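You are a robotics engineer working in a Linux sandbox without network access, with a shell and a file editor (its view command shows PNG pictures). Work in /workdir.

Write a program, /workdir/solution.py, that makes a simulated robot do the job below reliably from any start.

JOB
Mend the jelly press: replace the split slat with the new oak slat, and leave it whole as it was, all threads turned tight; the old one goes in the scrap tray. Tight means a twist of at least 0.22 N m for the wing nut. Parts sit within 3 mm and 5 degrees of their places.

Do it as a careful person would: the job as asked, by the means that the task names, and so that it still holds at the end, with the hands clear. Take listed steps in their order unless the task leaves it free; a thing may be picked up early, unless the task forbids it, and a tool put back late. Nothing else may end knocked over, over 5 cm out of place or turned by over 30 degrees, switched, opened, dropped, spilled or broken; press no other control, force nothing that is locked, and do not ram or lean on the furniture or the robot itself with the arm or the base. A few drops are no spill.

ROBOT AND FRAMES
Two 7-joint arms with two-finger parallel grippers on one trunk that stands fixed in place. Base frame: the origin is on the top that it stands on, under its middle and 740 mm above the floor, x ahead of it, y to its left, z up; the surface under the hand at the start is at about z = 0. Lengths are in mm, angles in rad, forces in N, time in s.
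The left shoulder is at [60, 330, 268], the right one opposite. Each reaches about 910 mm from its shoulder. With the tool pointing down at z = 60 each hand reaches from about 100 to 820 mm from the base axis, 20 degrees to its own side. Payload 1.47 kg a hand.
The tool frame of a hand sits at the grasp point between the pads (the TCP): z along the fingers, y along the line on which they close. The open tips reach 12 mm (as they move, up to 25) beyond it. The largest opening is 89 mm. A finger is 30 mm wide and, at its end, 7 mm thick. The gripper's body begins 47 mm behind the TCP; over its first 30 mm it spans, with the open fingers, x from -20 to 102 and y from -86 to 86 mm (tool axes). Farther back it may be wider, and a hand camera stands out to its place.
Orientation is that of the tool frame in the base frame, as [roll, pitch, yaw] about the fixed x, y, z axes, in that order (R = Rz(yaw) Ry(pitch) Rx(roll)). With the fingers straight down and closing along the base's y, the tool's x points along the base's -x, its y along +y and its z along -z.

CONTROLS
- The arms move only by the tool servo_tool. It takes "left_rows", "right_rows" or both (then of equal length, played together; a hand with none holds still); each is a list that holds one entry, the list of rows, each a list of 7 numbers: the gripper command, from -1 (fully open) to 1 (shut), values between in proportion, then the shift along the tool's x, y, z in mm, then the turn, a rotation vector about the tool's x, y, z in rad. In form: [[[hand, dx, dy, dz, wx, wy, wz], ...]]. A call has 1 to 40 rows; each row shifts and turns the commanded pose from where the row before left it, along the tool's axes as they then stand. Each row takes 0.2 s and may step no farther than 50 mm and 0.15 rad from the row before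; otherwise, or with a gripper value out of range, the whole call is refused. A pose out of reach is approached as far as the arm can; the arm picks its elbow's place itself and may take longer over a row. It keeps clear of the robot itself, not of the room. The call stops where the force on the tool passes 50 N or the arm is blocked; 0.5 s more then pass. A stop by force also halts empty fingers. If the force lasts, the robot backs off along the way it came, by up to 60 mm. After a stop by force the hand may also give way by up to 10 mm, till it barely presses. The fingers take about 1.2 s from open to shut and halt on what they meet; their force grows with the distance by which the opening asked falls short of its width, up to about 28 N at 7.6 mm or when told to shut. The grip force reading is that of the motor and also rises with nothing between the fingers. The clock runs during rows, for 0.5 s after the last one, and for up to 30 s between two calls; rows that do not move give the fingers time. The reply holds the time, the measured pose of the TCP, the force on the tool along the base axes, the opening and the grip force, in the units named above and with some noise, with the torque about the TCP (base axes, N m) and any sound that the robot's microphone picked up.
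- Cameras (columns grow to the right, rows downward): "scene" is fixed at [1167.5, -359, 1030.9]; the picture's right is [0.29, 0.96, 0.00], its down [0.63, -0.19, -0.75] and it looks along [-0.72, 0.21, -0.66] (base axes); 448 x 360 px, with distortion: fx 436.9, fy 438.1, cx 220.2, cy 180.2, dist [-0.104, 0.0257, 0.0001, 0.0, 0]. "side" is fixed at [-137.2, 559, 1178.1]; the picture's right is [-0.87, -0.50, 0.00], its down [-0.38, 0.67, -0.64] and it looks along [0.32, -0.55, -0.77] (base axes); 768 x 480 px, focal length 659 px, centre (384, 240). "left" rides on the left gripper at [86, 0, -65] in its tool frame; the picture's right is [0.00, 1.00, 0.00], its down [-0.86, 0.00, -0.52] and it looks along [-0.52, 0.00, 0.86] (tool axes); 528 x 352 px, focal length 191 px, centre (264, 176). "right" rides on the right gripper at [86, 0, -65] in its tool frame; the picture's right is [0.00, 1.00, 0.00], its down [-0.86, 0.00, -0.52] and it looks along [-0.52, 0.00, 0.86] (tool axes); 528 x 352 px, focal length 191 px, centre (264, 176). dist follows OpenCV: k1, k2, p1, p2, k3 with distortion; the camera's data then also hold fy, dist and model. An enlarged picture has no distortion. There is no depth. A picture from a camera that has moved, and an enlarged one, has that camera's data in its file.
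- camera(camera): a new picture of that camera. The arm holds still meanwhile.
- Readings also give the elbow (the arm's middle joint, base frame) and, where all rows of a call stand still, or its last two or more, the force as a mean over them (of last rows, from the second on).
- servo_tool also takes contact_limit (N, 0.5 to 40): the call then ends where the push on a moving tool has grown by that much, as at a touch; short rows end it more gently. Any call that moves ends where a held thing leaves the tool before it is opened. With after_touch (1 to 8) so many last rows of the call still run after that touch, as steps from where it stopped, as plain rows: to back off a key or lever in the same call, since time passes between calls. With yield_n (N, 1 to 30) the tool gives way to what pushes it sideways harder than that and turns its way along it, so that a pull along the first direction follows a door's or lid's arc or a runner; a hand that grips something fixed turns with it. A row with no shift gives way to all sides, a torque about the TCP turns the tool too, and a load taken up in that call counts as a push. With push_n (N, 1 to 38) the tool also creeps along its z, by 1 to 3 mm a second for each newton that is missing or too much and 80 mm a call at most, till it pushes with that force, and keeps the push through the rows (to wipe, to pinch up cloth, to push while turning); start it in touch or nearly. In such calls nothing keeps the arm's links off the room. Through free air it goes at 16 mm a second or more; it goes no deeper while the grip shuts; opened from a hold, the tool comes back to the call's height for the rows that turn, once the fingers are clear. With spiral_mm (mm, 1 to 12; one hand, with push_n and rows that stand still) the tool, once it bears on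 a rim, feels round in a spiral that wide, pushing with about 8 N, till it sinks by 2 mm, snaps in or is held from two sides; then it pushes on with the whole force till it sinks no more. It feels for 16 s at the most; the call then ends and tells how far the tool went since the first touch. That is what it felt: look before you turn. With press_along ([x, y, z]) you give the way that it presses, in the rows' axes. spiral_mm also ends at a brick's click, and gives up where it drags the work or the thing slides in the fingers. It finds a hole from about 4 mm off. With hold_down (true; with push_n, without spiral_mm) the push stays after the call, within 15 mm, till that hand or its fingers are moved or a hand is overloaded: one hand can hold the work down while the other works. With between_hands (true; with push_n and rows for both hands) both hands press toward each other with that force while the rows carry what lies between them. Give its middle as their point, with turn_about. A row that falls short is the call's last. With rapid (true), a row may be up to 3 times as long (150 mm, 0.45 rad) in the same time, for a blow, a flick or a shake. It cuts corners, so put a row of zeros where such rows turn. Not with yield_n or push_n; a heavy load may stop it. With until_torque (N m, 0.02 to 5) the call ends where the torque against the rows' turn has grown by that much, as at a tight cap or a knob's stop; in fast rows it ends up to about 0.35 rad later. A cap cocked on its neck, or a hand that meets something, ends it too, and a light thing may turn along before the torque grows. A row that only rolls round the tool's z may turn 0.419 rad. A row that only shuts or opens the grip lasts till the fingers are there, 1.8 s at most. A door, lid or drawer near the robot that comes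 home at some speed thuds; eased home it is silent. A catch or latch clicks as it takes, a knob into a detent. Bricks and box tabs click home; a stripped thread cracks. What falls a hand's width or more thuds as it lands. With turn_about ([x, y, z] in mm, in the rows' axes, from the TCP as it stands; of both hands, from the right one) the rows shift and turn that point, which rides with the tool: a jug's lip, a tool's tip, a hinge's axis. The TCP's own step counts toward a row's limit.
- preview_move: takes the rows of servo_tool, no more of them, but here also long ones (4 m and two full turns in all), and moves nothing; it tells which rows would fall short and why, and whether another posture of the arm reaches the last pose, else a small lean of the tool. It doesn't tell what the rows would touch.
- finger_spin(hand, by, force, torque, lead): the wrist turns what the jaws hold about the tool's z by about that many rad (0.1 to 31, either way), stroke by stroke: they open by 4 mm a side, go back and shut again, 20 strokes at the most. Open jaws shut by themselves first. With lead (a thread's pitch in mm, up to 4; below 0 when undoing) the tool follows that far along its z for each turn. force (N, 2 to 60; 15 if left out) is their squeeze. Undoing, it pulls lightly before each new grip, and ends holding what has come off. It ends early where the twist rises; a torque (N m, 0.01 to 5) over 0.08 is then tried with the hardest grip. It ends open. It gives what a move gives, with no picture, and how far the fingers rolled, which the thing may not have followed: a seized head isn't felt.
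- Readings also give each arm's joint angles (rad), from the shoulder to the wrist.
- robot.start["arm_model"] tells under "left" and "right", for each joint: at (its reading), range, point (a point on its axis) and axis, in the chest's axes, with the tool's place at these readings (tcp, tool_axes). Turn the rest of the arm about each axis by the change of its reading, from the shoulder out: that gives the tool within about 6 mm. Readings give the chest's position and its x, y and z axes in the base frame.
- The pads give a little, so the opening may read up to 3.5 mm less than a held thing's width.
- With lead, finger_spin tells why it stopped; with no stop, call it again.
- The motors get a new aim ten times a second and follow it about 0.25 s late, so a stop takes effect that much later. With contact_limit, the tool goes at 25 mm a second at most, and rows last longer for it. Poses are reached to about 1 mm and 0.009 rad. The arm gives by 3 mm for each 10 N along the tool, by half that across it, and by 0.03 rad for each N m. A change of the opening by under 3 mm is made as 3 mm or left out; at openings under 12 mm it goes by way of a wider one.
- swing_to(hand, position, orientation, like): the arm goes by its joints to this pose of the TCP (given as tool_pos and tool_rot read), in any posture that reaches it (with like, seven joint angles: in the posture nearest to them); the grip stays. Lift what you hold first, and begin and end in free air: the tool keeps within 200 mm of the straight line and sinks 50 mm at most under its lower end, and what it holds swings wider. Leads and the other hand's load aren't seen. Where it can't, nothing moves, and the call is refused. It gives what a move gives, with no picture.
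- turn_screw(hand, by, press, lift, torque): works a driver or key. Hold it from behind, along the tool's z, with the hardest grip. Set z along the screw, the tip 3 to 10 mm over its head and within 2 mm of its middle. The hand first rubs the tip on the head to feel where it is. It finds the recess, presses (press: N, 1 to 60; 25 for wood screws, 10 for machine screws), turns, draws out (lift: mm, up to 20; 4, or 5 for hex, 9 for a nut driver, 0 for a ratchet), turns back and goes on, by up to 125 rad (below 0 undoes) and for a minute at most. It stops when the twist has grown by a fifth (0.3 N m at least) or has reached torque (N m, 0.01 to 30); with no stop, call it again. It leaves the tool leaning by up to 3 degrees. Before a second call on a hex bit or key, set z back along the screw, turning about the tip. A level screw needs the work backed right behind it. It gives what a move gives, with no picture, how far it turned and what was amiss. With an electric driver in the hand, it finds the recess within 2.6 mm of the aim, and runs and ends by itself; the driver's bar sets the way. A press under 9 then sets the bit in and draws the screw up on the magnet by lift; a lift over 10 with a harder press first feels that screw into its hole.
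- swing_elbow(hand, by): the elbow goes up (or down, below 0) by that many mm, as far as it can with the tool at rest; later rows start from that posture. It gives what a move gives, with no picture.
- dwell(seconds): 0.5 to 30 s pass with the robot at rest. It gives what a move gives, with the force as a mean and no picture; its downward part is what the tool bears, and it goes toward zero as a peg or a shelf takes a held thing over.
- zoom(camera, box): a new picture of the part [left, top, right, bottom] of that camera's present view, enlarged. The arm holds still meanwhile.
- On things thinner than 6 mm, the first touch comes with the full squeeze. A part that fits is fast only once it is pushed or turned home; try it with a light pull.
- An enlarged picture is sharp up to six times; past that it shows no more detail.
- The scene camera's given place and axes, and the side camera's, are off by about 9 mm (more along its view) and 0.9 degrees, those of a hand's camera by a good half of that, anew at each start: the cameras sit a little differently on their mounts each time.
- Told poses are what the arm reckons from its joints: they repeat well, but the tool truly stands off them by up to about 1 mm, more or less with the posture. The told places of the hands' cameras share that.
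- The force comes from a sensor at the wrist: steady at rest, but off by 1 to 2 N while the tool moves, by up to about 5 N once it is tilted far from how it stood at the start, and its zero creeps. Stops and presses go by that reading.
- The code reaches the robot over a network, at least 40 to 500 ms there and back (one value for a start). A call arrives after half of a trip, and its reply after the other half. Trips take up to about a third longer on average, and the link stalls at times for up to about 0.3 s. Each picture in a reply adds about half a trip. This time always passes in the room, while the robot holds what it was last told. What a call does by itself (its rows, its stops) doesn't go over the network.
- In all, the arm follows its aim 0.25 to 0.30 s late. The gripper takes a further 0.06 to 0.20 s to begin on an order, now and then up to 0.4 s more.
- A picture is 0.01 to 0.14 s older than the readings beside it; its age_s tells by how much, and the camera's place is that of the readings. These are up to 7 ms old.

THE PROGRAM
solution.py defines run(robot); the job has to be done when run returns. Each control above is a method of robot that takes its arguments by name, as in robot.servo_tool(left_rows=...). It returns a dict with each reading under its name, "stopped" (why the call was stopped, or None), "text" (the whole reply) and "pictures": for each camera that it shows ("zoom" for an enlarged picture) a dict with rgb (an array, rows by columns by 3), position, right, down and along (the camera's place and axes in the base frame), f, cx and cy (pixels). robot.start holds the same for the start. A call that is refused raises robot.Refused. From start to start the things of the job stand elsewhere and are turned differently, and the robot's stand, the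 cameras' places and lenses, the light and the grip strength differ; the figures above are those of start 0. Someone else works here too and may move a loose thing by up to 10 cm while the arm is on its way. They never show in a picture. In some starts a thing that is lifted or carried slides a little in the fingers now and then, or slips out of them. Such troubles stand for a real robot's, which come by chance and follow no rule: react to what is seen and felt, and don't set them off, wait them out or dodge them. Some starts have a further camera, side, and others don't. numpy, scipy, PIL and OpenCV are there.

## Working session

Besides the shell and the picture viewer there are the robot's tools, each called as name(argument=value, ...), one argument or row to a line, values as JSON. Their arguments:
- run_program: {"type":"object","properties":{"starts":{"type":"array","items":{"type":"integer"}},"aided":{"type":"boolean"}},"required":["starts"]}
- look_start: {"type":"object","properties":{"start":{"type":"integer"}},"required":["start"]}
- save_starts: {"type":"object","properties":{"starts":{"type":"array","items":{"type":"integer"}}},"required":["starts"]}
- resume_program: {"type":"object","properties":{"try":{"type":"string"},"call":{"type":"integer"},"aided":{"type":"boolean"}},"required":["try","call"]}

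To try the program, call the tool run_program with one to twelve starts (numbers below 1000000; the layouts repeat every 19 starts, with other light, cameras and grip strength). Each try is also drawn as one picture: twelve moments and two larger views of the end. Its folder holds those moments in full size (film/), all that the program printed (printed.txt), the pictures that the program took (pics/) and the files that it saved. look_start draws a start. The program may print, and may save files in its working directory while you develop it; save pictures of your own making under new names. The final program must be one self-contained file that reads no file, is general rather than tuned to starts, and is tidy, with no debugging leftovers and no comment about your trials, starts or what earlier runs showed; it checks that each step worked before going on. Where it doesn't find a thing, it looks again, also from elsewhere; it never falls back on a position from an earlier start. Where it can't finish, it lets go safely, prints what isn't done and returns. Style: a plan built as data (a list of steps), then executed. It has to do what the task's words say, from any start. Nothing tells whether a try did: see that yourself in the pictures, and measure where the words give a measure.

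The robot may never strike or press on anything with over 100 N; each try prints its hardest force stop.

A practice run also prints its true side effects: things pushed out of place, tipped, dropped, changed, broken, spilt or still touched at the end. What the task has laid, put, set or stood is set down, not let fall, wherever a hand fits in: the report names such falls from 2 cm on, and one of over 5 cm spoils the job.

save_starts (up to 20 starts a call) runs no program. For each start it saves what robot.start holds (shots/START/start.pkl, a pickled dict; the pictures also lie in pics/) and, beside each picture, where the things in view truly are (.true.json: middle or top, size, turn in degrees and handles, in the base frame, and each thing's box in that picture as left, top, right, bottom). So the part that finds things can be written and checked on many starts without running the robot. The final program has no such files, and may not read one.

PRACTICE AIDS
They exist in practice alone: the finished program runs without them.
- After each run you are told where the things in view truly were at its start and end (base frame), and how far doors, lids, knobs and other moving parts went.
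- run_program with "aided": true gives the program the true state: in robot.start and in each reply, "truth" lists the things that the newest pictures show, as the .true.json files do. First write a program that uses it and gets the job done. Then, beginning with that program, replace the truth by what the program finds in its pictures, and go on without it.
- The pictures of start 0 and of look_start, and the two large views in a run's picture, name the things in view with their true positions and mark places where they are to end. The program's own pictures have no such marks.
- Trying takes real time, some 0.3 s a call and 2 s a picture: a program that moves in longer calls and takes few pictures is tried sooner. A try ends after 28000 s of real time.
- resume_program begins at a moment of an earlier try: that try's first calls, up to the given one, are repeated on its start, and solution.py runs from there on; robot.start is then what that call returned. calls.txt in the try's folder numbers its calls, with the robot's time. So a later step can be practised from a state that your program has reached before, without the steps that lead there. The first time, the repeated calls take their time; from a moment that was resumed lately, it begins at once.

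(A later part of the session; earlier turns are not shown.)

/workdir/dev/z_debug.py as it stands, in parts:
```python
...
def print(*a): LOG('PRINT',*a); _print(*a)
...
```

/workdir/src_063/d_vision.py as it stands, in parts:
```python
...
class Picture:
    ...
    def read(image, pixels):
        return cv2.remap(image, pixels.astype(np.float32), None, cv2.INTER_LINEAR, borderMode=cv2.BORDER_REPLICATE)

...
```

run_program(
  starts=[284,285,286,287,288,289,290,291,292,293,294,295],
)

```text
start 284: the program ran to its end; ended at 1038 s after 624 calls; force stops 0; side effects: none; picture: runs/065_start284/film.png
truly, at the start (base frame, mm): jelly press base middle [350.0, 89.0, 109.0], turned -111.0 degrees; oak slat middle [296.0, -70.0, 52.0], turned -87.0 degrees; oak slat middle [306.0, 77.0, 68.0], turned -75.0 degrees; oak slat middle [347.0, 43.0, 68.0], turned -3.0 degrees; oak slat middle [375.0, 50.0, 68.0], turned 33.0 degrees; oak slat middle [393.0, 72.0, 68.0], turned 69.0 degrees; oak slat middle [395.0, 101.0, 68.0], turned 105.0 degrees; oak slat middle [379.0, 125.0, 68.0], turned 141.0 degrees; oak slat middle [353.0, 135.0, 68.0], turned 177.0 degrees; oak slat middle [325.0, 128.0, 68.0], turned -147.0 degrees; cage hoop middle [350.0, 89.0, 104.0], turned -111.0 degrees; filling collar middle [350.0, 89.0, 123.0], turned -111.0 degrees; press yoke middle [350.0, 89.0, 183.0], turned -111.0 degrees; wing nut middle [382.0, 170.0, 202.0], turned -111.0 degrees; wing nut middle [318.0, 8.0, 202.0], turned -111.0 degrees; split slat middle [307.0, 106.0, 68.0], turned -111.0 degrees
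truly, at the end (base frame, mm): jelly press base middle [349.0, 88.0, 109.0], turned -111.0 degrees; oak slat middle [307.0, 105.0, 68.0], turned 69.0 degrees; oak slat middle [305.0, 77.0, 68.0], turned -75.0 degrees; oak slat middle [320.0, 53.0, 68.0], turned -39.0 degrees; oak slat middle [347.0, 42.0, 68.0], turned -3.0 degrees; oak slat middle [374.0, 50.0, 68.0], turned 33.0 degrees; oak slat middle [392.0, 72.0, 68.0], turned 69.0 degrees; oak slat middle [394.0, 100.0, 68.0], turned 105.0 degrees; oak slat middle [379.0, 124.0, 68.0], turned 141.0 degrees; oak slat middle [352.0, 134.0, 68.0], turned 177.0 degrees; oak slat middle [324.0, 127.0, 68.0], turned -148.0 degrees; cage hoop middle [153.0, -128.0, 9.0], turned 159.0 degrees; filling collar middle [159.0, 40.0, 18.0], turned -171.0 degrees; press yoke middle [270.0, 212.0, 70.0], turned -111.0 degrees; wing nut middle [448.0, -21.0, 23.0], turned -111.0 degrees; wing nut middle [262.0, -136.0, 23.0], turned -111.0 degrees
split slat: it slipped out of the fingers
new slat: it slipped out of the fingers
new slat: the fingers met something beside the new slat
new slat: the fingers met something beside the new slat
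new slat: the fingers met something beside the new slat
new slat: the fingers met something beside the new slat
new slat: the new slat did not stay where it was put

start 285: the program ran to its end; ended at 1219 s after 667 calls; force stops 0; side effects: jp split was dropped, not set down; picture: runs/065_start285/film.png
truly, at the start (base frame, mm): jelly press base middle [295.0, 53.0, 109.0], turned -115.0 degrees; oak slat middle [253.0, -267.0, 52.0], turned -89.0 degrees; oak slat middle [249.0, 44.0, 68.0], turned -79.0 degrees; oak slat middle [289.0, 7.0, 68.0], turned -7.0 degrees; oak slat middle [317.0, 12.0, 68.0], turned 29.0 degrees; oak slat middle [336.0, 33.0, 68.0], turned 65.0 degrees; oak slat middle [340.0, 61.0, 68.0], turned 101.0 degrees; oak slat middle [326.0, 86.0, 68.0], turned 137.0 degrees; oak slat middle [301.0, 98.0, 68.0], turned 173.0 degrees; oak slat middle [273.0, 93.0, 68.0], turned -151.0 degrees; cage hoop middle [295.0, 53.0, 104.0], turned -115.0 degrees; filling collar middle [295.0, 53.0, 123.0], turned -115.0 degrees; press yoke middle [295.0, 53.0, 183.0], turned -115.0 degrees; wing nut middle [332.0, 131.0, 202.0], turned -115.0 degrees; wing nut middle [257.0, -26.0, 202.0], turned -115.0 degrees; split slat middle [253.0, 72.0, 68.0], turned -115.0 degrees
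truly, at the end (base frame, mm): jelly press base middle [294.0, 52.0, 109.0], turned -116.0 degrees; oak slat middle [253.0, -267.0, 52.0], turned -89.0 degrees; oak slat middle [248.0, 44.0, 68.0], turned -80.0 degrees; oak slat middle [263.0, 19.0, 68.0], turned -44.0 degrees; oak slat middle [288.0, 7.0, 68.0], turned -8.0 degrees; oak slat middle [316.0, 12.0, 68.0], turned 28.0 degrees; oak slat middle [336.0, 33.0, 68.0], turned 64.0 degrees; oak slat middle [340.0, 61.0, 68.0], turned 100.0 degrees; oak slat middle [326.0, 86.0, 68.0], turned 136.0 degrees; oak slat middle [300.0, 98.0, 68.0], turned 172.0 degrees; oak slat middle [272.0, 93.0, 68.0], turned -152.0 degrees; cage hoop middle [196.0, -510.0, 9.0], turned -24.0 degrees; filling collar middle [328.0, -461.0, 18.0], turned -115.0 degrees; press yoke middle [232.0, 187.0, 70.0], turned -116.0 degrees; wing nut middle [291.0, 223.0, 23.0], turned 84.0 degrees; wing nut middle [213.0, -115.0, 23.0], turned 83.0 degrees
split slat: it slipped out of the fingers
split slat: the hand cannot get at the split slat
split slat: the hand cannot get at the split slat
split slat: the hand cannot get at the split slat
split slat: the hand cannot get at the split slat
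split slat: the hand cannot get at the split slat
split slat: the hand cannot get at the split slat
split slat: the hand cannot get at the split slat
Stopped: the split slat could not be brought. Not done: lay the split slat in the scrap tray; put in the new slat

start 286: the program ran to its end; ended at 790 s after 441 calls; force stops 0; side effects: none; picture: runs/065_start286/film.png
truly, at the start (base frame, mm): jelly press base middle [375.0, -82.0, 109.0], turned -113.0 degrees; oak slat middle [311.0, -332.0, 52.0], turned -89.0 degrees; oak slat middle [331.0, -92.0, 68.0], turned -77.0 degrees; oak slat middle [345.0, -117.0, 68.0], turned -41.0 degrees; oak slat middle [371.0, -128.0, 68.0], turned -5.0 degrees; oak slat middle [399.0, -122.0, 68.0], turned 31.0 degrees; oak slat middle [418.0, -100.0, 68.0], turned 67.0 degrees; oak slat middle [420.0, -72.0, 68.0], turned 103.0 degrees; oak slat middle [406.0, -47.0, 68.0], turned 139.0 degrees; oak slat middle [379.0, -36.0, 68.0], turned 175.0 degrees; oak slat middle [352.0, -43.0, 68.0], turned -149.0 degrees; cage hoop middle [375.0, -82.0, 104.0], turned -113.0 degrees; filling collar middle [375.0, -82.0, 123.0], turned -113.0 degrees; press yoke middle [375.0, -82.0, 183.0], turned -113.0 degrees; wing nut middle [410.0, -2.0, 202.0], turned -113.0 degrees; wing nut middle [341.0, -162.0, 202.0], turned -113.0 degrees
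truly, at the end (base frame, mm): jelly press base middle [375.0, -83.0, 109.0], turned -113.0 degrees; oak slat middle [332.0, -65.0, 68.0], turned -112.0 degrees; oak slat middle [330.0, -93.0, 68.0], turned -77.0 degrees; oak slat middle [345.0, -118.0, 68.0], turned -41.0 degrees; oak slat middle [371.0, -129.0, 68.0], turned -5.0 degrees; oak slat middle [398.0, -122.0, 68.0], turned 31.0 degrees; oak slat middle [417.0, -101.0, 68.0], turned 67.0 degrees; oak slat middle [420.0, -73.0, 68.0], turned 103.0 degrees; oak slat middle [405.0, -48.0, 68.0], turned 139.0 degrees; oak slat middle [379.0, -37.0, 68.0], turned 175.0 degrees; oak slat middle [351.0, -44.0, 68.0], turned -149.0 degrees; cage hoop middle [162.0, -113.0, 9.0], turned -173.0 degrees; filling collar middle [435.0, 87.0, 30.0], turned -144.0 degrees; press yoke middle [291.0, 36.0, 70.0], turned -113.0 degrees; wing nut middle [349.0, 81.0, 23.0], turned -109.0 degrees; wing nut middle [463.0, -202.0, 23.0], turned -110.0 degrees
split slat: it slipped out of the fingers
new slat: it slipped out of the fingers

start 287: the program ran to its end; ended at 1211 s after 611 calls; force stops 0; side effects: jp split was dropped, not set down; picture: runs/065_start287/film.png
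truly, at the start (base frame, mm): jelly press base middle [289.0, -9.0, 109.0], turned -111.0 degrees; oak slat middle [196.0, -220.0, 52.0], turned -94.0 degrees; oak slat middle [245.0, -21.0, 68.0], turned -75.0 degrees; oak slat middle [260.0, -45.0, 68.0], turned -39.0 degrees; oak slat middle [286.0, -55.0, 68.0], turned -3.0 degrees; oak slat middle [334.0, 3.0, 68.0], turned 105.0 degrees; oak slat middle [292.0, 37.0, 68.0], turned 177.0 degrees; oak slat middle [264.0, 30.0, 68.0], turned -147.0 degrees; cage hoop middle [289.0, -9.0, 104.0], turned -111.0 degrees; filling collar middle [289.0, -9.0, 123.0], turned -111.0 degrees; press yoke middle [289.0, -9.0, 183.0], turned -111.0 degrees; wing nut middle [321.0, 72.0, 202.0], turned -111.0 degrees; wing nut middle [257.0, -90.0, 202.0], turned -111.0 degrees; split slat middle [246.0, 8.0, 68.0], turned -111.0 degrees; scrap tray inside top [309.0, -231.0, 16.0], turned -12.0 degrees; press board middle [269.0, -24.0, 14.0], turned -94.0 degrees
truly, at the end (base frame, mm): jelly press base middle [289.0, -10.0, 109.0], turned -111.0 degrees; oak slat middle [196.0, -220.0, 52.0], turned -94.0 degrees; oak slat middle [245.0, -22.0, 68.0], turned -75.0 degrees; oak slat middle [260.0, -46.0, 68.0], turned -39.0 degrees; oak slat middle [286.0, -56.0, 68.0], turned -3.0 degrees; oak slat middle [314.0, -49.0, 68.0], turned 33.0 degrees; oak slat middle [332.0, -27.0, 68.0], turned 69.0 degrees; oak slat middle [334.0, 2.0, 68.0], turned 105.0 degrees; oak slat middle [318.0, 26.0, 68.0], turned 141.0 degrees; oak slat middle [292.0, 36.0, 68.0], turned 177.0 degrees; oak slat middle [264.0, 29.0, 68.0], turned -147.0 degrees; cage hoop middle [337.0, -441.0, 9.0], turned -112.0 degrees; filling collar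 middle [335.0, 223.0, 30.0], turned -22.0 degrees; press yoke middle [207.0, 113.0, 70.0], turned -111.0 degrees; wing nut middle [247.0, 181.0, 23.0], turned 94.0 degrees; wing nut middle [248.0, -495.0, 11.0], turned 66.0 degrees
split slat: it slipped out of the fingers
split slat: the hand cannot get at the split slat
split slat: the split slat was not where it had been
split slat: the split slat was not where it had been
split slat: the split slat was not where it had been
split slat: the split slat was not where it had been
split slat: the split slat was not where it had been
split slat: the split slat was not where it had been
Stopped: the split slat could not be brought. Not done: lay the split slat in the scrap tray; put in the new slat

start 288: the program ran to its end; ended at 1941 s after 802 calls; force stops 0; side effects: none; picture: runs/065_start288/film.png
truly, at the start (base frame, mm): jelly press base middle [278.0, 91.0, 109.0], turned -72.0 degrees; oak slat middle [207.0, -158.0, 52.0], turned -90.0 degrees; oak slat middle [250.0, 54.0, 68.0], turned -36.0 degrees; oak slat middle [277.0, 45.0, 68.0], turned 0.0 degrees; oak slat middle [305.0, 54.0, 68.0], turned 36.0 degrees; oak slat middle [321.0, 77.0, 68.0], turned 72.0 degrees; oak slat middle [322.0, 105.0, 68.0], turned 108.0 degrees; oak slat middle [305.0, 128.0, 68.0], turned 144.0 degrees; oak slat middle [278.0, 137.0, 68.0], turned 180.0 degrees; oak slat middle [251.0, 129.0, 68.0], turned -144.0 degrees; oak slat middle [234.0, 106.0, 68.0], turned -108.0 degrees; cage hoop middle [278.0, 91.0, 104.0], turned -72.0 degrees; filling collar middle [278.0, 91.0, 123.0], turned -72.0 degrees; press yoke middle [278.0, 91.0, 183.0], turned -72.0 degrees; wing nut middle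 [252.0, 174.0, 202.0], turned -72.0 degrees; wing nut middle [304.0, 8.0, 202.0], turned -72.0 degrees
truly, at the end (base frame, mm): jelly press base middle [278.0, 91.0, 109.0], turned -72.0 degrees; oak slat middle [207.0, -158.0, 52.0], turned -90.0 degrees; oak slat middle [250.0, 54.0, 68.0], turned -36.0 degrees; oak slat middle [278.0, 45.0, 68.0], turned 0.0 degrees; oak slat middle [305.0, 53.0, 68.0], turned 36.0 degrees; oak slat middle [322.0, 76.0, 68.0], turned 72.0 degrees; oak slat middle [322.0, 105.0, 68.0], turned 108.0 degrees; oak slat middle [305.0, 128.0, 68.0], turned 144.0 degrees; oak slat middle [278.0, 137.0, 68.0], turned 180.0 degrees; oak slat middle [251.0, 128.0, 68.0], turned -144.0 degrees; oak slat middle [234.0, 105.0, 68.0], turned -108.0 degrees; cage hoop middle [311.0, 272.0, 21.0], turned -72.0 degrees; filling collar middle [340.0, -414.0, 18.0], turned -73.0 degrees; press yoke middle [265.0, -65.0, 70.0], turned 18.0 degrees; wing nut middle [315.0, -330.0, 11.0], turned 105.0 degrees; wing nut middle [337.0, -91.0, 23.0], turned 75.0 degrees
split slat: it slipped out of the fingers
split slat: there was no room for the split slat
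split slat: there was no room for the split slat
split slat: there was no room for the split slat
split slat: there was no room for the split slat
split slat: there was no room for the split slat
split slat: there was no room for the split slat
split slat: there was no room for the split slat
Stopped: the split slat could not be brought. Not done: lay the split slat in the scrap tray; put in the new slat

start 289: the program ran to its end; ended at 960 s after 538 calls; force stops 0; side effects: none; picture: runs/065_start289/film.png
truly, at the start (base frame, mm): jelly press base middle [354.0, 58.0, 109.0], turned -129.0 degrees; oak slat middle [268.0, -259.0, 52.0], turned -95.0 degrees; oak slat middle [308.0, 61.0, 68.0], turned -93.0 degrees; oak slat middle [337.0, 15.0, 68.0], turned -21.0 degrees; oak slat middle [366.0, 13.0, 68.0], turned 15.0 degrees; oak slat middle [390.0, 29.0, 68.0], turned 51.0 degrees; oak slat middle [400.0, 55.0, 68.0], turned 87.0 degrees; oak slat middle [393.0, 83.0, 68.0], turned 123.0 degrees; oak slat middle [371.0, 101.0, 68.0], turned 159.0 degrees; oak slat middle [342.0, 102.0, 68.0], turned -165.0 degrees; cage hoop middle [354.0, 58.0, 104.0], turned -129.0 degrees; filling collar middle [354.0, 58.0, 123.0], turned -129.0 degrees; press yoke middle [354.0, 58.0, 183.0], turned -129.0 degrees; wing nut middle [409.0, 125.0, 202.0], turned -129.0 degrees; wing nut middle [299.0, -9.0, 202.0], turned -129.0 degrees; split slat middle [318.0, 87.0, 68.0], turned -129.0 degrees
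truly, at the end (base frame, mm): jelly press base middle [354.0, 57.0, 109.0], turned -129.0 degrees; oak slat middle [314.0, 83.0, 52.0], turned 52.0 degrees; oak slat middle [308.0, 59.0, 68.0], turned -93.0 degrees; oak slat middle [315.0, 32.0, 68.0], turned -57.0 degrees; oak slat middle [337.0, 14.0, 68.0], turned -21.0 degrees; oak slat middle [366.0, 13.0, 68.0], turned 15.0 degrees; oak slat middle [390.0, 28.0, 68.0], turned 51.0 degrees; oak slat middle [400.0, 54.0, 68.0], turned 87.0 degrees; oak slat middle [393.0, 82.0, 68.0], turned 123.0 degrees; oak slat middle [371.0, 100.0, 68.0], turned 159.0 degrees; oak slat middle [342.0, 102.0, 68.0], turned -166.0 degrees; cage hoop middle [150.0, 72.0, 9.0], turned 171.0 degrees; filling collar middle [280.0, -107.0, 30.0], turned -100.0 degrees; press yoke middle [293.0, 182.0, 70.0], turned -129.0 degrees; wing nut middle [428.0, -61.0, 23.0], turned -63.0 degrees; wing nut middle [367.0, -80.0, 23.0], turned -62.0 degrees
split slat: it slipped out of the fingers
new slat: it slipped out of the fingers
new slat: the new slat was not where it had been
new slat: something stood in the way
new slat: something stood in the way
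new slat: something stood in the way
new slat: something stood in the way
new slat: something stood in the way
new slat: something stood in the way
Stopped: the new slat could not be brought. Not done: put in the new slat

start 290: the program ran to its end; ended at 1248 s after 625 calls; force stops 1, the hardest at 50 N; side effects: none; picture: runs/065_start290/film.png
truly, at the start (base frame, mm): jelly press base middle [336.0, 99.0, 109.0], turned -90.0 degrees; oak slat middle [312.0, -170.0, 52.0], turned -86.0 degrees; oak slat middle [299.0, 72.0, 68.0], turned -54.0 degrees; oak slat middle [322.0, 56.0, 68.0], turned -18.0 degrees; oak slat middle [350.0, 56.0, 68.0], turned 18.0 degrees; oak slat middle [373.0, 73.0, 68.0], turned 54.0 degrees; oak slat middle [321.0, 143.0, 68.0], turned -162.0 degrees; oak slat middle [299.0, 126.0, 68.0], turned -126.0 degrees; cage hoop middle [336.0, 99.0, 104.0], turned -90.0 degrees; filling collar middle [336.0, 99.0, 123.0], turned -90.0 degrees; press yoke middle [336.0, 99.0, 183.0], turned -90.0 degrees; wing nut middle [335.0, 186.0, 202.0], turned -90.0 degrees; wing nut middle [336.0, 12.0, 202.0], turned -90.0 degrees; split slat middle [290.0, 99.0, 68.0], turned -90.0 degrees; scrap tray inside top [417.0, -151.0, 16.0], turned 133.0 degrees; press board middle [360.0, 33.0, 14.0], turned -86.0 degrees
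truly, at the end (base frame, mm): jelly press base middle [331.0, 84.0, 109.0], turned -82.0 degrees; oak slat middle [312.0, -170.0, 52.0], turned -86.0 degrees; oak slat middle [298.0, 52.0, 68.0], turned -46.0 degrees; oak slat middle [324.0, 39.0, 68.0], turned -10.0 degrees; oak slat middle [352.0, 43.0, 68.0], turned 26.0 degrees; oak slat middle [372.0, 63.0, 68.0], turned 62.0 degrees; oak slat middle [377.0, 91.0, 68.0], turned 98.0 degrees; oak slat middle [364.0, 117.0, 68.0], turned 134.0 degrees; oak slat middle [339.0, 130.0, 68.0], turned 170.0 degrees; oak slat middle [311.0, 126.0, 68.0], turned -154.0 degrees; oak slat middle [291.0, 106.0, 68.0], turned -118.0 degrees; cage hoop middle [150.0, 94.0, 9.0], turned -179.0 degrees; filling collar middle [286.0, 269.0, 30.0], turned -30.0 degrees; press yoke middle [428.0, -4.0, 70.0], turned -128.0 degrees; wing nut middle [276.0, -82.0, 23.0], turned 90.0 degrees; wing nut middle [331.0, -87.0, 23.0], turned 119.0 degrees
split slat: it slipped out of the fingers
split slat: the arm was held up on its way
split slat: something stood in the way
split slat: something stood in the way
split slat: the split slat was not where it had been
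split slat: the fingers met something beside the split slat
split slat: the fingers met something beside the split slat
split slat: the split slat did not stay where it was put
Stopped: the split slat could not be brought. Not done: lay the split slat in the scrap tray; put in the new slat

start 291: the program ran to its end; ended at 1024 s after 587 calls; force stops 0; side effects: jp split was dropped, not set down; picture: runs/065_start291/film.png
truly, at the start (base frame, mm): jelly press base middle [237.0, -73.0, 109.0], turned -87.0 degrees; oak slat middle [205.0, -235.0, 52.0], turned -90.0 degrees; oak slat middle [253.0, -116.0, 68.0], turned 21.0 degrees; oak slat middle [275.0, -98.0, 68.0], turned 57.0 degrees; oak slat middle [283.0, -70.0, 68.0], turned 93.0 degrees; oak slat middle [273.0, -44.0, 68.0], turned 129.0 degrees; oak slat middle [249.0, -28.0, 68.0], turned 165.0 degrees; oak slat middle [221.0, -30.0, 68.0], turned -159.0 degrees; oak slat middle [198.0, -47.0, 68.0], turned -123.0 degrees; cage hoop middle [237.0, -73.0, 104.0], turned -87.0 degrees; filling collar middle [237.0, -73.0, 123.0], turned -87.0 degrees; press yoke middle [237.0, -73.0, 183.0], turned -87.0 degrees; wing nut middle [233.0, 14.0, 202.0], turned -87.0 degrees; wing nut middle [241.0, -159.0, 202.0], turned -87.0 degrees; split slat middle [191.0, -75.0, 68.0], turned -87.0 degrees; scrap tray inside top [317.0, -297.0, 16.0], turned -90.0 degrees
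truly, at the end (base frame, mm): jelly press base middle [237.0, -72.0, 109.0], turned -87.0 degrees; oak slat middle [205.0, -235.0, 52.0], turned -90.0 degrees; oak slat middle [201.0, -101.0, 68.0], turned -51.0 degrees; oak slat middle [225.0, -116.0, 68.0], turned -15.0 degrees; oak slat middle [254.0, -115.0, 68.0], turned 21.0 degrees; oak slat middle [276.0, -97.0, 68.0], turned 57.0 degrees; oak slat middle [283.0, -69.0, 68.0], turned 93.0 degrees; oak slat middle [273.0, -43.0, 68.0], turned 129.0 degrees; oak slat middle [249.0, -27.0, 68.0], turned 165.0 degrees; oak slat middle [221.0, -29.0, 68.0], turned -159.0 degrees; oak slat middle [199.0, -47.0, 68.0], turned -124.0 degrees; cage hoop middle [323.0, -455.0, 9.0], turned -87.0 degrees; filling collar middle [216.0, 109.0, 30.0], turned -87.0 degrees; press yoke middle [313.0, 62.0, 70.0], turned -87.0 degrees; wing nut middle [361.0, 2.0, 23.0], turned -86.0 degrees; wing nut middle [335.0, -201.0, 23.0], turned 89.0 degrees
split slat: it slipped out of the fingers
split slat: the hand cannot get at the split slat
split slat: the hand cannot get at the split slat
split slat: the hand cannot get at the split slat
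split slat: the hand cannot get at the split slat
split slat: the hand cannot get at the split slat
split slat: the hand cannot get at the split slat
split slat: the hand cannot get at the split slat
Stopped: the split slat could not be brought. Not done: lay the split slat in the scrap tray; put in the new slat

start 292: the program ran to its end; ended at 950 s after 526 calls; force stops 0; side effects: jp split was dropped, not set down; picture: runs/065_start292/film.png
truly, at the start (base frame, mm): jelly press base middle [371.0, 90.0, 109.0], turned -77.0 degrees; oak slat middle [274.0, -224.0, 52.0], turned -96.0 degrees; oak slat middle [341.0, 56.0, 68.0], turned -41.0 degrees; oak slat middle [367.0, 45.0, 68.0], turned -5.0 degrees; oak slat middle [395.0, 51.0, 68.0], turned 31.0 degrees; oak slat middle [414.0, 72.0, 68.0], turned 67.0 degrees; oak slat middle [416.0, 101.0, 68.0], turned 103.0 degrees; oak slat middle [375.0, 136.0, 68.0], turned 175.0 degrees; oak slat middle [348.0, 130.0, 68.0], turned -149.0 degrees; oak slat middle [329.0, 108.0, 68.0], turned -113.0 degrees; cage hoop middle [371.0, 90.0, 104.0], turned -77.0 degrees; filling collar middle [371.0, 90.0, 123.0], turned -77.0 degrees; press yoke middle [371.0, 90.0, 183.0], turned -77.0 degrees; wing nut middle [352.0, 175.0, 202.0], turned -77.0 degrees; wing nut middle [391.0, 6.0, 202.0], turned -77.0 degrees; split slat middle [326.0, 80.0, 68.0], turned -77.0 degrees
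truly, at the end (base frame, mm): jelly press base middle [372.0, 91.0, 109.0], turned -77.0 degrees; oak slat middle [274.0, -224.0, 52.0], turned -96.0 degrees; oak slat middle [342.0, 57.0, 68.0], turned -41.0 degrees; oak slat middle [368.0, 45.0, 68.0], turned -5.0 degrees; oak slat middle [395.0, 52.0, 68.0], turned 31.0 degrees; oak slat middle [414.0, 73.0, 68.0], turned 67.0 degrees; oak slat middle [417.0, 102.0, 68.0], turned 103.0 degrees; oak slat middle [402.0, 126.0, 68.0], turned 139.0 degrees; oak slat middle [376.0, 137.0, 68.0], turned 175.0 degrees; oak slat middle [348.0, 131.0, 68.0], turned -149.0 degrees; oak slat middle [329.0, 109.0, 68.0], turned -113.0 degrees; cage hoop middle [169.0, 123.0, 9.0], turned -17.0 degrees; filling collar middle [401.0, -85.0, 30.0], turned -16.0 degrees; press yoke middle [301.0, -33.0, 74.0], turned -84.0 degrees; wing nut middle [325.0, -112.0, 23.0], turned 102.0 degrees; wing nut middle [252.0, -103.0, 23.0], turned 100.0 degrees
split slat: it slipped out of the fingers
split slat: something stood in the way
split slat: something stood in the way
split slat: something stood in the way
split slat: something stood in the way
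split slat: something stood in the way
split slat: something stood in the way
split slat: something stood in the way
Stopped: the split slat could not be brought. Not done: lay the split slat in the scrap tray; put in the new slat

start 293: the program ran to its end; ended at 1239 s after 743 calls; force stops 1, the hardest at 58 N; side effects: none; picture: runs/065_start293/film.png
truly, at the start (base frame, mm): jelly press base middle [289.0, 125.0, 109.0], turned -118.0 degrees; oak slat middle [202.0, -123.0, 52.0], turned -99.0 degrees; oak slat middle [243.0, 119.0, 68.0], turned -82.0 degrees; oak slat middle [256.0, 94.0, 68.0], turned -46.0 degrees; oak slat middle [281.0, 80.0, 68.0], turned -10.0 degrees; oak slat middle [309.0, 84.0, 68.0], turned 26.0 degrees; oak slat middle [329.0, 103.0, 68.0], turned 62.0 degrees; oak slat middle [335.0, 131.0, 68.0], turned 98.0 degrees; oak slat middle [322.0, 157.0, 68.0], turned 134.0 degrees; oak slat middle [297.0, 171.0, 68.0], turned 170.0 degrees; oak slat middle [269.0, 167.0, 68.0], turned -154.0 degrees; cage hoop middle [289.0, 125.0, 104.0], turned -118.0 degrees; filling collar middle [289.0, 125.0, 123.0], turned -118.0 degrees; press yoke middle [289.0, 125.0, 183.0], turned -118.0 degrees; wing nut middle [330.0, 202.0, 202.0], turned -118.0 degrees; wing nut middle [247.0, 49.0, 202.0], turned -118.0 degrees
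truly, at the end (base frame, mm): jelly press base middle [289.0, 124.0, 109.0], turned -118.0 degrees; oak slat middle [220.0, 18.0, 16.0], turned 34.0 degrees; oak slat middle [244.0, 118.0, 68.0], turned -82.0 degrees; oak slat middle [256.0, 93.0, 68.0], turned -47.0 degrees; oak slat middle [281.0, 79.0, 68.0], turned -10.0 degrees; oak slat middle [309.0, 83.0, 68.0], turned 26.0 degrees; oak slat middle [329.0, 102.0, 68.0], turned 62.0 degrees; oak slat middle [335.0, 130.0, 68.0], turned 98.0 degrees; oak slat middle [322.0, 156.0, 68.0], turned 134.0 degrees; oak slat middle [297.0, 170.0, 68.0], turned 170.0 degrees; oak slat middle [269.0, 166.0, 68.0], turned -155.0 degrees; cage hoop middle [276.0, -371.0, 9.0], turned 1.0 degrees; filling collar middle [413.0, -331.0, 18.0], turned -120.0 degrees; press yoke middle [429.0, -224.0, 58.0], turned 121.0 degrees; wing nut middle [384.0, 37.0, 23.0], turned -23.0 degrees; wing nut middle [375.0, -24.0, 23.0], turned -52.0 degrees
split slat: it slipped out of the fingers
split slat: the split slat was not where it had been
split slat: the fingers missed the split slat
split slat: the split slat was not where it had been
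new slat: it slipped out of the fingers
new slat: the fingers met something beside the new slat
new slat: the fingers met something beside the new slat
new slat: something stood in the way
new slat: the fingers met something beside the new slat
new slat: the fingers met something beside the new slat
new slat: the fingers met something beside the new slat
new slat: the arm was held up on its way
Stopped: the new slat could not be brought. Not done: put in the new slat

start 294: the program ran to its end; ended at 985 s after 477 calls; force stops 0; side effects: none; picture: runs/065_start294/film.png
truly, at the start (base frame, mm): jelly press base middle [294.0, 107.0, 109.0], turned -113.0 degrees; oak slat middle [251.0, -208.0, 52.0], turned -85.0 degrees; oak slat middle [250.0, 96.0, 68.0], turned -77.0 degrees; oak slat middle [291.0, 61.0, 68.0], turned -5.0 degrees; oak slat middle [318.0, 68.0, 68.0], turned 31.0 degrees; oak slat middle [337.0, 89.0, 68.0], turned 67.0 degrees; oak slat middle [339.0, 117.0, 68.0], turned 103.0 degrees; oak slat middle [298.0, 153.0, 68.0], turned 175.0 degrees; oak slat middle [271.0, 146.0, 68.0], turned -149.0 degrees; cage hoop middle [294.0, 107.0, 104.0], turned -113.0 degrees; filling collar middle [294.0, 107.0, 123.0], turned -113.0 degrees; press yoke middle [294.0, 107.0, 183.0], turned -113.0 degrees; wing nut middle [328.0, 187.0, 202.0], turned -113.0 degrees; wing nut middle [261.0, 27.0, 202.0], turned -113.0 degrees; split slat middle [252.0, 125.0, 68.0], turned -113.0 degrees; scrap tray inside top [384.0, -144.0, 16.0], turned 23.0 degrees
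truly, at the end (base frame, mm): jelly press base middle [295.0, 107.0, 109.0], turned -113.0 degrees; oak slat middle [238.0, -99.0, 23.0], turned 138.0 degrees; oak slat middle [250.0, 96.0, 68.0], turned -77.0 degrees; oak slat middle [265.0, 72.0, 68.0], turned -41.0 degrees; oak slat middle [291.0, 61.0, 68.0], turned -5.0 degrees; oak slat middle [319.0, 67.0, 68.0], turned 31.0 degrees; oak slat middle [337.0, 89.0, 68.0], turned 67.0 degrees; oak slat middle [340.0, 117.0, 68.0], turned 103.0 degrees; oak slat middle [299.0, 153.0, 68.0], turned 175.0 degrees; oak slat middle [271.0, 146.0, 68.0], turned -149.0 degrees; cage hoop middle [225.0, -468.0, 9.0], turned 7.0 degrees; filling collar middle [340.0, -398.0, 18.0], turned -112.0 degrees; press yoke middle [369.0, -19.0, 70.0], turned -141.0 degrees; wing nut middle [249.0, 233.0, 23.0], turned 87.0 degrees; wing nut middle [252.0, -65.0, 23.0], turned 25.0 degrees; split slat middle [384.0, -148.0, 56.0], turned -82.0 degrees
split slat: it slipped out of the fingers
new slat: it slipped out of the fingers
new slat: there was no room for the new slat
new slat: there was no room for the new slat
new slat: there was no room for the new slat
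new slat: there was no room for the new slat
new slat: there was no room for the new slat
new slat: there was no room for the new slat
new slat: there was no room for the new slat
Stopped: the new slat could not be brought. Not done: put in the new slat

start 295: the program ran to its end; ended at 826 s after 429 calls; force stops 0; side effects: jp split was dropped, not set down; picture: runs/065_start295/film.png
truly, at the start (base frame, mm): jelly press base middle [228.0, -81.0, 109.0], turned -65.0 degrees; oak slat middle [222.0, -375.0, 52.0], turned -87.0 degrees; oak slat middle [205.0, -121.0, 68.0], turned -29.0 degrees; oak slat middle [233.0, -127.0, 68.0], turned 7.0 degrees; oak slat middle [259.0, -115.0, 68.0], turned 43.0 degrees; oak slat middle [251.0, -41.0, 68.0], turned 151.0 degrees; oak slat middle [223.0, -35.0, 68.0], turned -173.0 degrees; oak slat middle [197.0, -47.0, 68.0], turned -137.0 degrees; oak slat middle [183.0, -72.0, 68.0], turned -101.0 degrees; cage hoop middle [228.0, -81.0, 104.0], turned -65.0 degrees; filling collar middle [228.0, -81.0, 123.0], turned -65.0 degrees; press yoke middle [228.0, -81.0, 183.0], turned -65.0 degrees; wing nut middle [192.0, -2.0, 202.0], turned -65.0 degrees; wing nut middle [264.0, -160.0, 202.0], turned -65.0 degrees; split slat middle [186.0, -100.0, 68.0], turned -65.0 degrees; scrap tray inside top [331.0, -352.0, 16.0], turned 126.0 degrees
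truly, at the end (base frame, mm): jelly press base middle [227.0, -80.0, 109.0], turned -65.0 degrees; oak slat middle [186.0, -99.0, 68.0], turned -65.0 degrees; oak slat middle [205.0, -120.0, 68.0], turned -29.0 degrees; oak slat middle [233.0, -126.0, 68.0], turned 7.0 degrees; oak slat middle [259.0, -114.0, 68.0], turned 43.0 degrees; oak slat middle [273.0, -89.0, 68.0], turned 79.0 degrees; oak slat middle [269.0, -61.0, 68.0], turned 115.0 degrees; oak slat middle [250.0, -40.0, 68.0], turned 151.0 degrees; oak slat middle [222.0, -34.0, 68.0], turned -173.0 degrees; oak slat middle [196.0, -46.0, 68.0], turned -137.0 degrees; oak slat middle [183.0, -71.0, 68.0], turned -101.0 degrees; cage hoop middle [289.0, 237.0, 9.0], turned -64.0 degrees; filling collar middle [247.0, 90.0, 30.0], turned -95.0 degrees; press yoke middle [337.0, -13.0, 70.0], turned -95.0 degrees; wing nut middle [331.0, 72.0, 23.0], turned -58.0 degrees; wing nut middle [345.0, -214.0, 23.0], turned 107.0 degrees
split slat: it slipped out of the fingers
new slat: it slipped out of the fingers
```

```bash
cd /workdir && cp clean_063.py solution.py; for s in 285 287 288 289 290 291 292 293 294; do echo "== $s"; grep 'INJECT\|PRINT\|  mid \|search_fallen' runs/065_start$s/log.txt | cut -c1-150 | head -8; done
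```

```text
== 285
 297 INJECT drop split slat [271.29  19.28 199.18] y-108.39 t0.17
 298 PRINT split slat: it slipped out of the fingers
 310       mid [267.38  85.95  94.51]
 310 FIT search_fallen split slat 0.42/0.23 243 col 0.48 [270.81  91.86  55.1 ] y-113.86 t9.84 d [-0.82 72.73 43.1 ] 2.0s
 314       mid [247.76  69.95 104.05]
 314 FIT search_fallen split slat 0.33/0.12 296 col 0.42 [248.71  70.75  64.07] y-115.41 t1.79 d [-22.92  51.62  52.07] 2.5s
 318       mid [269.85  62.94  38.77]
 318 FIT search_fallen split slat 0.45/0.23 65 col 0.51 [234.39  81.43  37.73] y62.54 t88.50 d [-37.23  62.29  25.73] 1.5s
== 287
 295 INJECT drop split slat [260.4  -47.74 225.26] y-106.26 t0.35
 296 PRINT split slat: it slipped out of the fingers
 308       mid [ 309.77 -179.27   23.05]
 308 FIT search_fallen split slat 0.36/0.33 278 col 0.34 [ 347.35 -184.98   10.59] y-99.62 t71.85 d [  87.19 -137.17   -1.41] 1.5s
 312       mid [ 302.79 -188.92   56.25]
 312 FIT search_fallen split slat 0.36/0.28 242 col 0.34 [ 303.32 -189.87   16.27] y81.07 t1.56 d [  43.17 -142.06    4.27] 2.5s
 316       mid [259.52   6.92  26.47]
 316 FIT search_fallen split slat 0.42/0.29 62 col 0.65 [223.52  -4.54  39.6 ] y107.28 t109.16 d [-36.64  43.27  27.6 ] 2.8s
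== 288
 293 INJECT drop split slat [248.51  22.36 147.56] y-75.15 t0.13
 294 PRINT split slat: it slipped out of the fingers
 306       mid [186.8   32.36  23.04]
 306 FIT search_fallen split slat 0.73/0.55 253 col 0.61 [194.88  71.54  22.75] y156.63 t89.59 d [-53.53  49.08  10.75] 1.3s
 310       mid [186.21  32.63  24.19]
 310 FIT search_fallen split slat 0.84/0.56 278 col 0.97 [194.26  71.81  23.39] y97.03 t88.85 d [-54.16  49.35  11.39] 1.4s
 382 PRINT split slat: there was no room for the split slat
 403       mid [232.79  59.61  95.01]
== 289
 283 INJECT drop split slat [ 368.47 -292.06  141.23] y-112.71 t0.36
 284 PRINT split slat: it slipped out of the fingers
 296       mid [ 364.37 -265.03   54.37]
 296 FIT search_fallen split slat 0.62/0.54 253 col 0.85 [ 364.17 -265.18   14.37] y69.68 t0.36 d [-4.29 26.88  2.37] 3.6s
 300       mid [ 364.16 -265.16   52.96]
 300 FIT search_fallen split slat 0.87/0.80 295 col 0.99 [ 364.23 -265.18   12.96] y66.47 t0.10 d [-4.24 26.87  0.96] 1.6s
 354 INJECT drop new slat [319.51  86.1  182.78] y-129.36 t0.30
 355 PRINT new slat: it slipped out of the fingers
== 290
 290 INJECT drop split slat [326.09  24.11 226.24] y-88.37 t0.27
 291 PRINT split slat: it slipped out of the fingers
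 303       mid [243.99  32.84  16.17]
 303 FIT search_fallen split slat 0.79/0.58 286 col 0.99 [216.33  61.74  16.27] y43.75 t90.14 d [-109.76   37.53    4.27] 3.5s
 307       mid [244.31  32.5   15.88]
 307 FIT search_fallen split slat 0.92/0.79 299 col 1.00 [216.77  61.51  15.61] y43.51 t89.62 d [-109.32   37.3     3.61] 3.6s
 339       mid [259.34  13.17  19.12]
 339 FIT search_fallen split slat 0.66/0.53 246 col 1.00 [287.12 -15.6   19.34] y-136.07 t90.32 d [ 42.86 -29.48   3.72] 6.0s
== 291
 295 INJECT drop split slat [ 217.43 -119.57  225.21] y-90.90 t0.07
 296 PRINT split slat: it slipped out of the fingers
 308       mid [206.09 -58.4   72.59]
 308 FIT search_fallen split slat 0.39/0.30 207 col 0.58 [204.93 -47.54  34.11] y-89.49 t15.86 d [-12.6   72.03  22.11] 4.4s
 312       mid [199.19 -49.3   66.35]
 312 FIT search_fallen split slat 0.34/0.21 156 col 0.45 [214.28 -48.27  29.32] y-87.26 t22.22 d [-3.25 71.3  17.32] 2.0s
 316       mid [219.89 -73.09  38.15]
 316 FIT search_fallen split slat 0.48/0.22 71 col 0.48 [181.29 -74.65  48.52] y93.35 t105.02 d [-36.24  44.92  36.52] 1.6s
== 292
 302 INJECT drop split slat [351.06 -88.52 147.94] y-89.63 t0.40
 303 PRINT split slat: it slipped out of the fingers
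 315       mid [375.38 -27.91  20.13]
 315 FIT search_fallen split slat 0.50/0.48 231 col 0.85 [338.   -40.9   14.31] y-136.10 t81.63 d [-13.26  47.72   2.31] 3.3s
 319       mid [374.53 -32.87  16.47]
 319 FIT search_fallen split slat 0.82/0.67 201 col 0.97 [413.21 -22.66  15.98] y-75.21 t89.30 d [61.95 65.96  3.98] 3.5s
 341 PRINT split slat: something stood in the way
 369 PRINT split slat: something stood in the way
== 293
 283 INJECT drop split slat [246.89 145.03 175.62] y-118.51 t0.63
 284 PRINT split slat: it slipped out of the fingers
 322 PRINT split slat: the split slat was not where it had been
 366 PRINT split slat: the fingers missed the split slat
 399 PRINT split slat: the split slat was not where it had been
 410       mid [250.63 145.33  68.85]
 410 FIT search_fallen split slat 0.65/0.56 165 col 0.87 [252.78 145.65  28.91] y-119.37 t3.11 d [ 9.99 -7.27 16.91] 3.9s
 414       mid [248.26 145.14  69.18]
== 294
 292 INJECT drop split slat [ 383.96 -146.95  146.99] y-81.89 t0.12
 293 PRINT split slat: it slipped out of the fingers
 330 INJECT drop new slat [253.06 -37.9  215.83] y-99.51 t0.12
 331 PRINT new slat: it slipped out of the fingers
 339       mid [214.68 -71.85  30.22]
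 339 FIT search_fallen new slat 0.84/0.64 314 col 0.93 [250.97 -62.36  44.09] y-77.94 t110.29 d [ -2.09 -24.57  32.09] 3.4s
 343       mid [214.72 -71.38  29.49]
 343 FIT search_fallen new slat 0.83/0.63 299 col 0.99 [250.46 -61.88  44.73] y-75.41 t112.39 d [ -2.6  -24.08  32.73] 2.8s
```

```bash
cd /workdir && python - <<'EOF'
import cv2,numpy as np,re,glob
ims=[]
for s,w in ((285,'split'),(287,'split'),(288,'split'),(289,'new'),(290,'split'),(291,'split'),(292,'split'),(293,'new'),(294,'new')):
    L=open(f'runs/065_start{s}/log.txt').read().split('\n')
    k0=max(i for i,l in enumerate(L) if 'INJECT' in l and w in l)
    c=[int(l.split()[0]) for l in L[k0:] if 'FIT search_fallen' in l and w in l]
    print(s,c[:6])
    f=f'runs/065_start{s}/fit_%04d_0.jpg'%(c[0] if c else 0)
    im=cv2.imread(f)
    if im is None: im=np.zeros((352,528,3),np.uint8)
    im=cv2.resize(im,(528,352)); cv2.putText(im,str(s),(5,340),0,.8,(0,255,255),2); ims.append(im)
cv2.imwrite('/tmp/m.png',np.vstack([np.hstack(ims[k:k+3]) for k in (0,3,6)]))
EOF
```

```text
285 [310, 314, 318, 322, 326, 330]
287 [308, 312, 316, 320, 324, 328]
288 [306, 310]
289 [363, 367, 371, 375]
290 [303, 307, 339, 343, 398, 402]
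291 [308, 312, 316, 320, 324, 328]
292 [315, 319, 464, 468]
293 [479, 483, 631, 635, 701, 705]
294 [339, 343]
```

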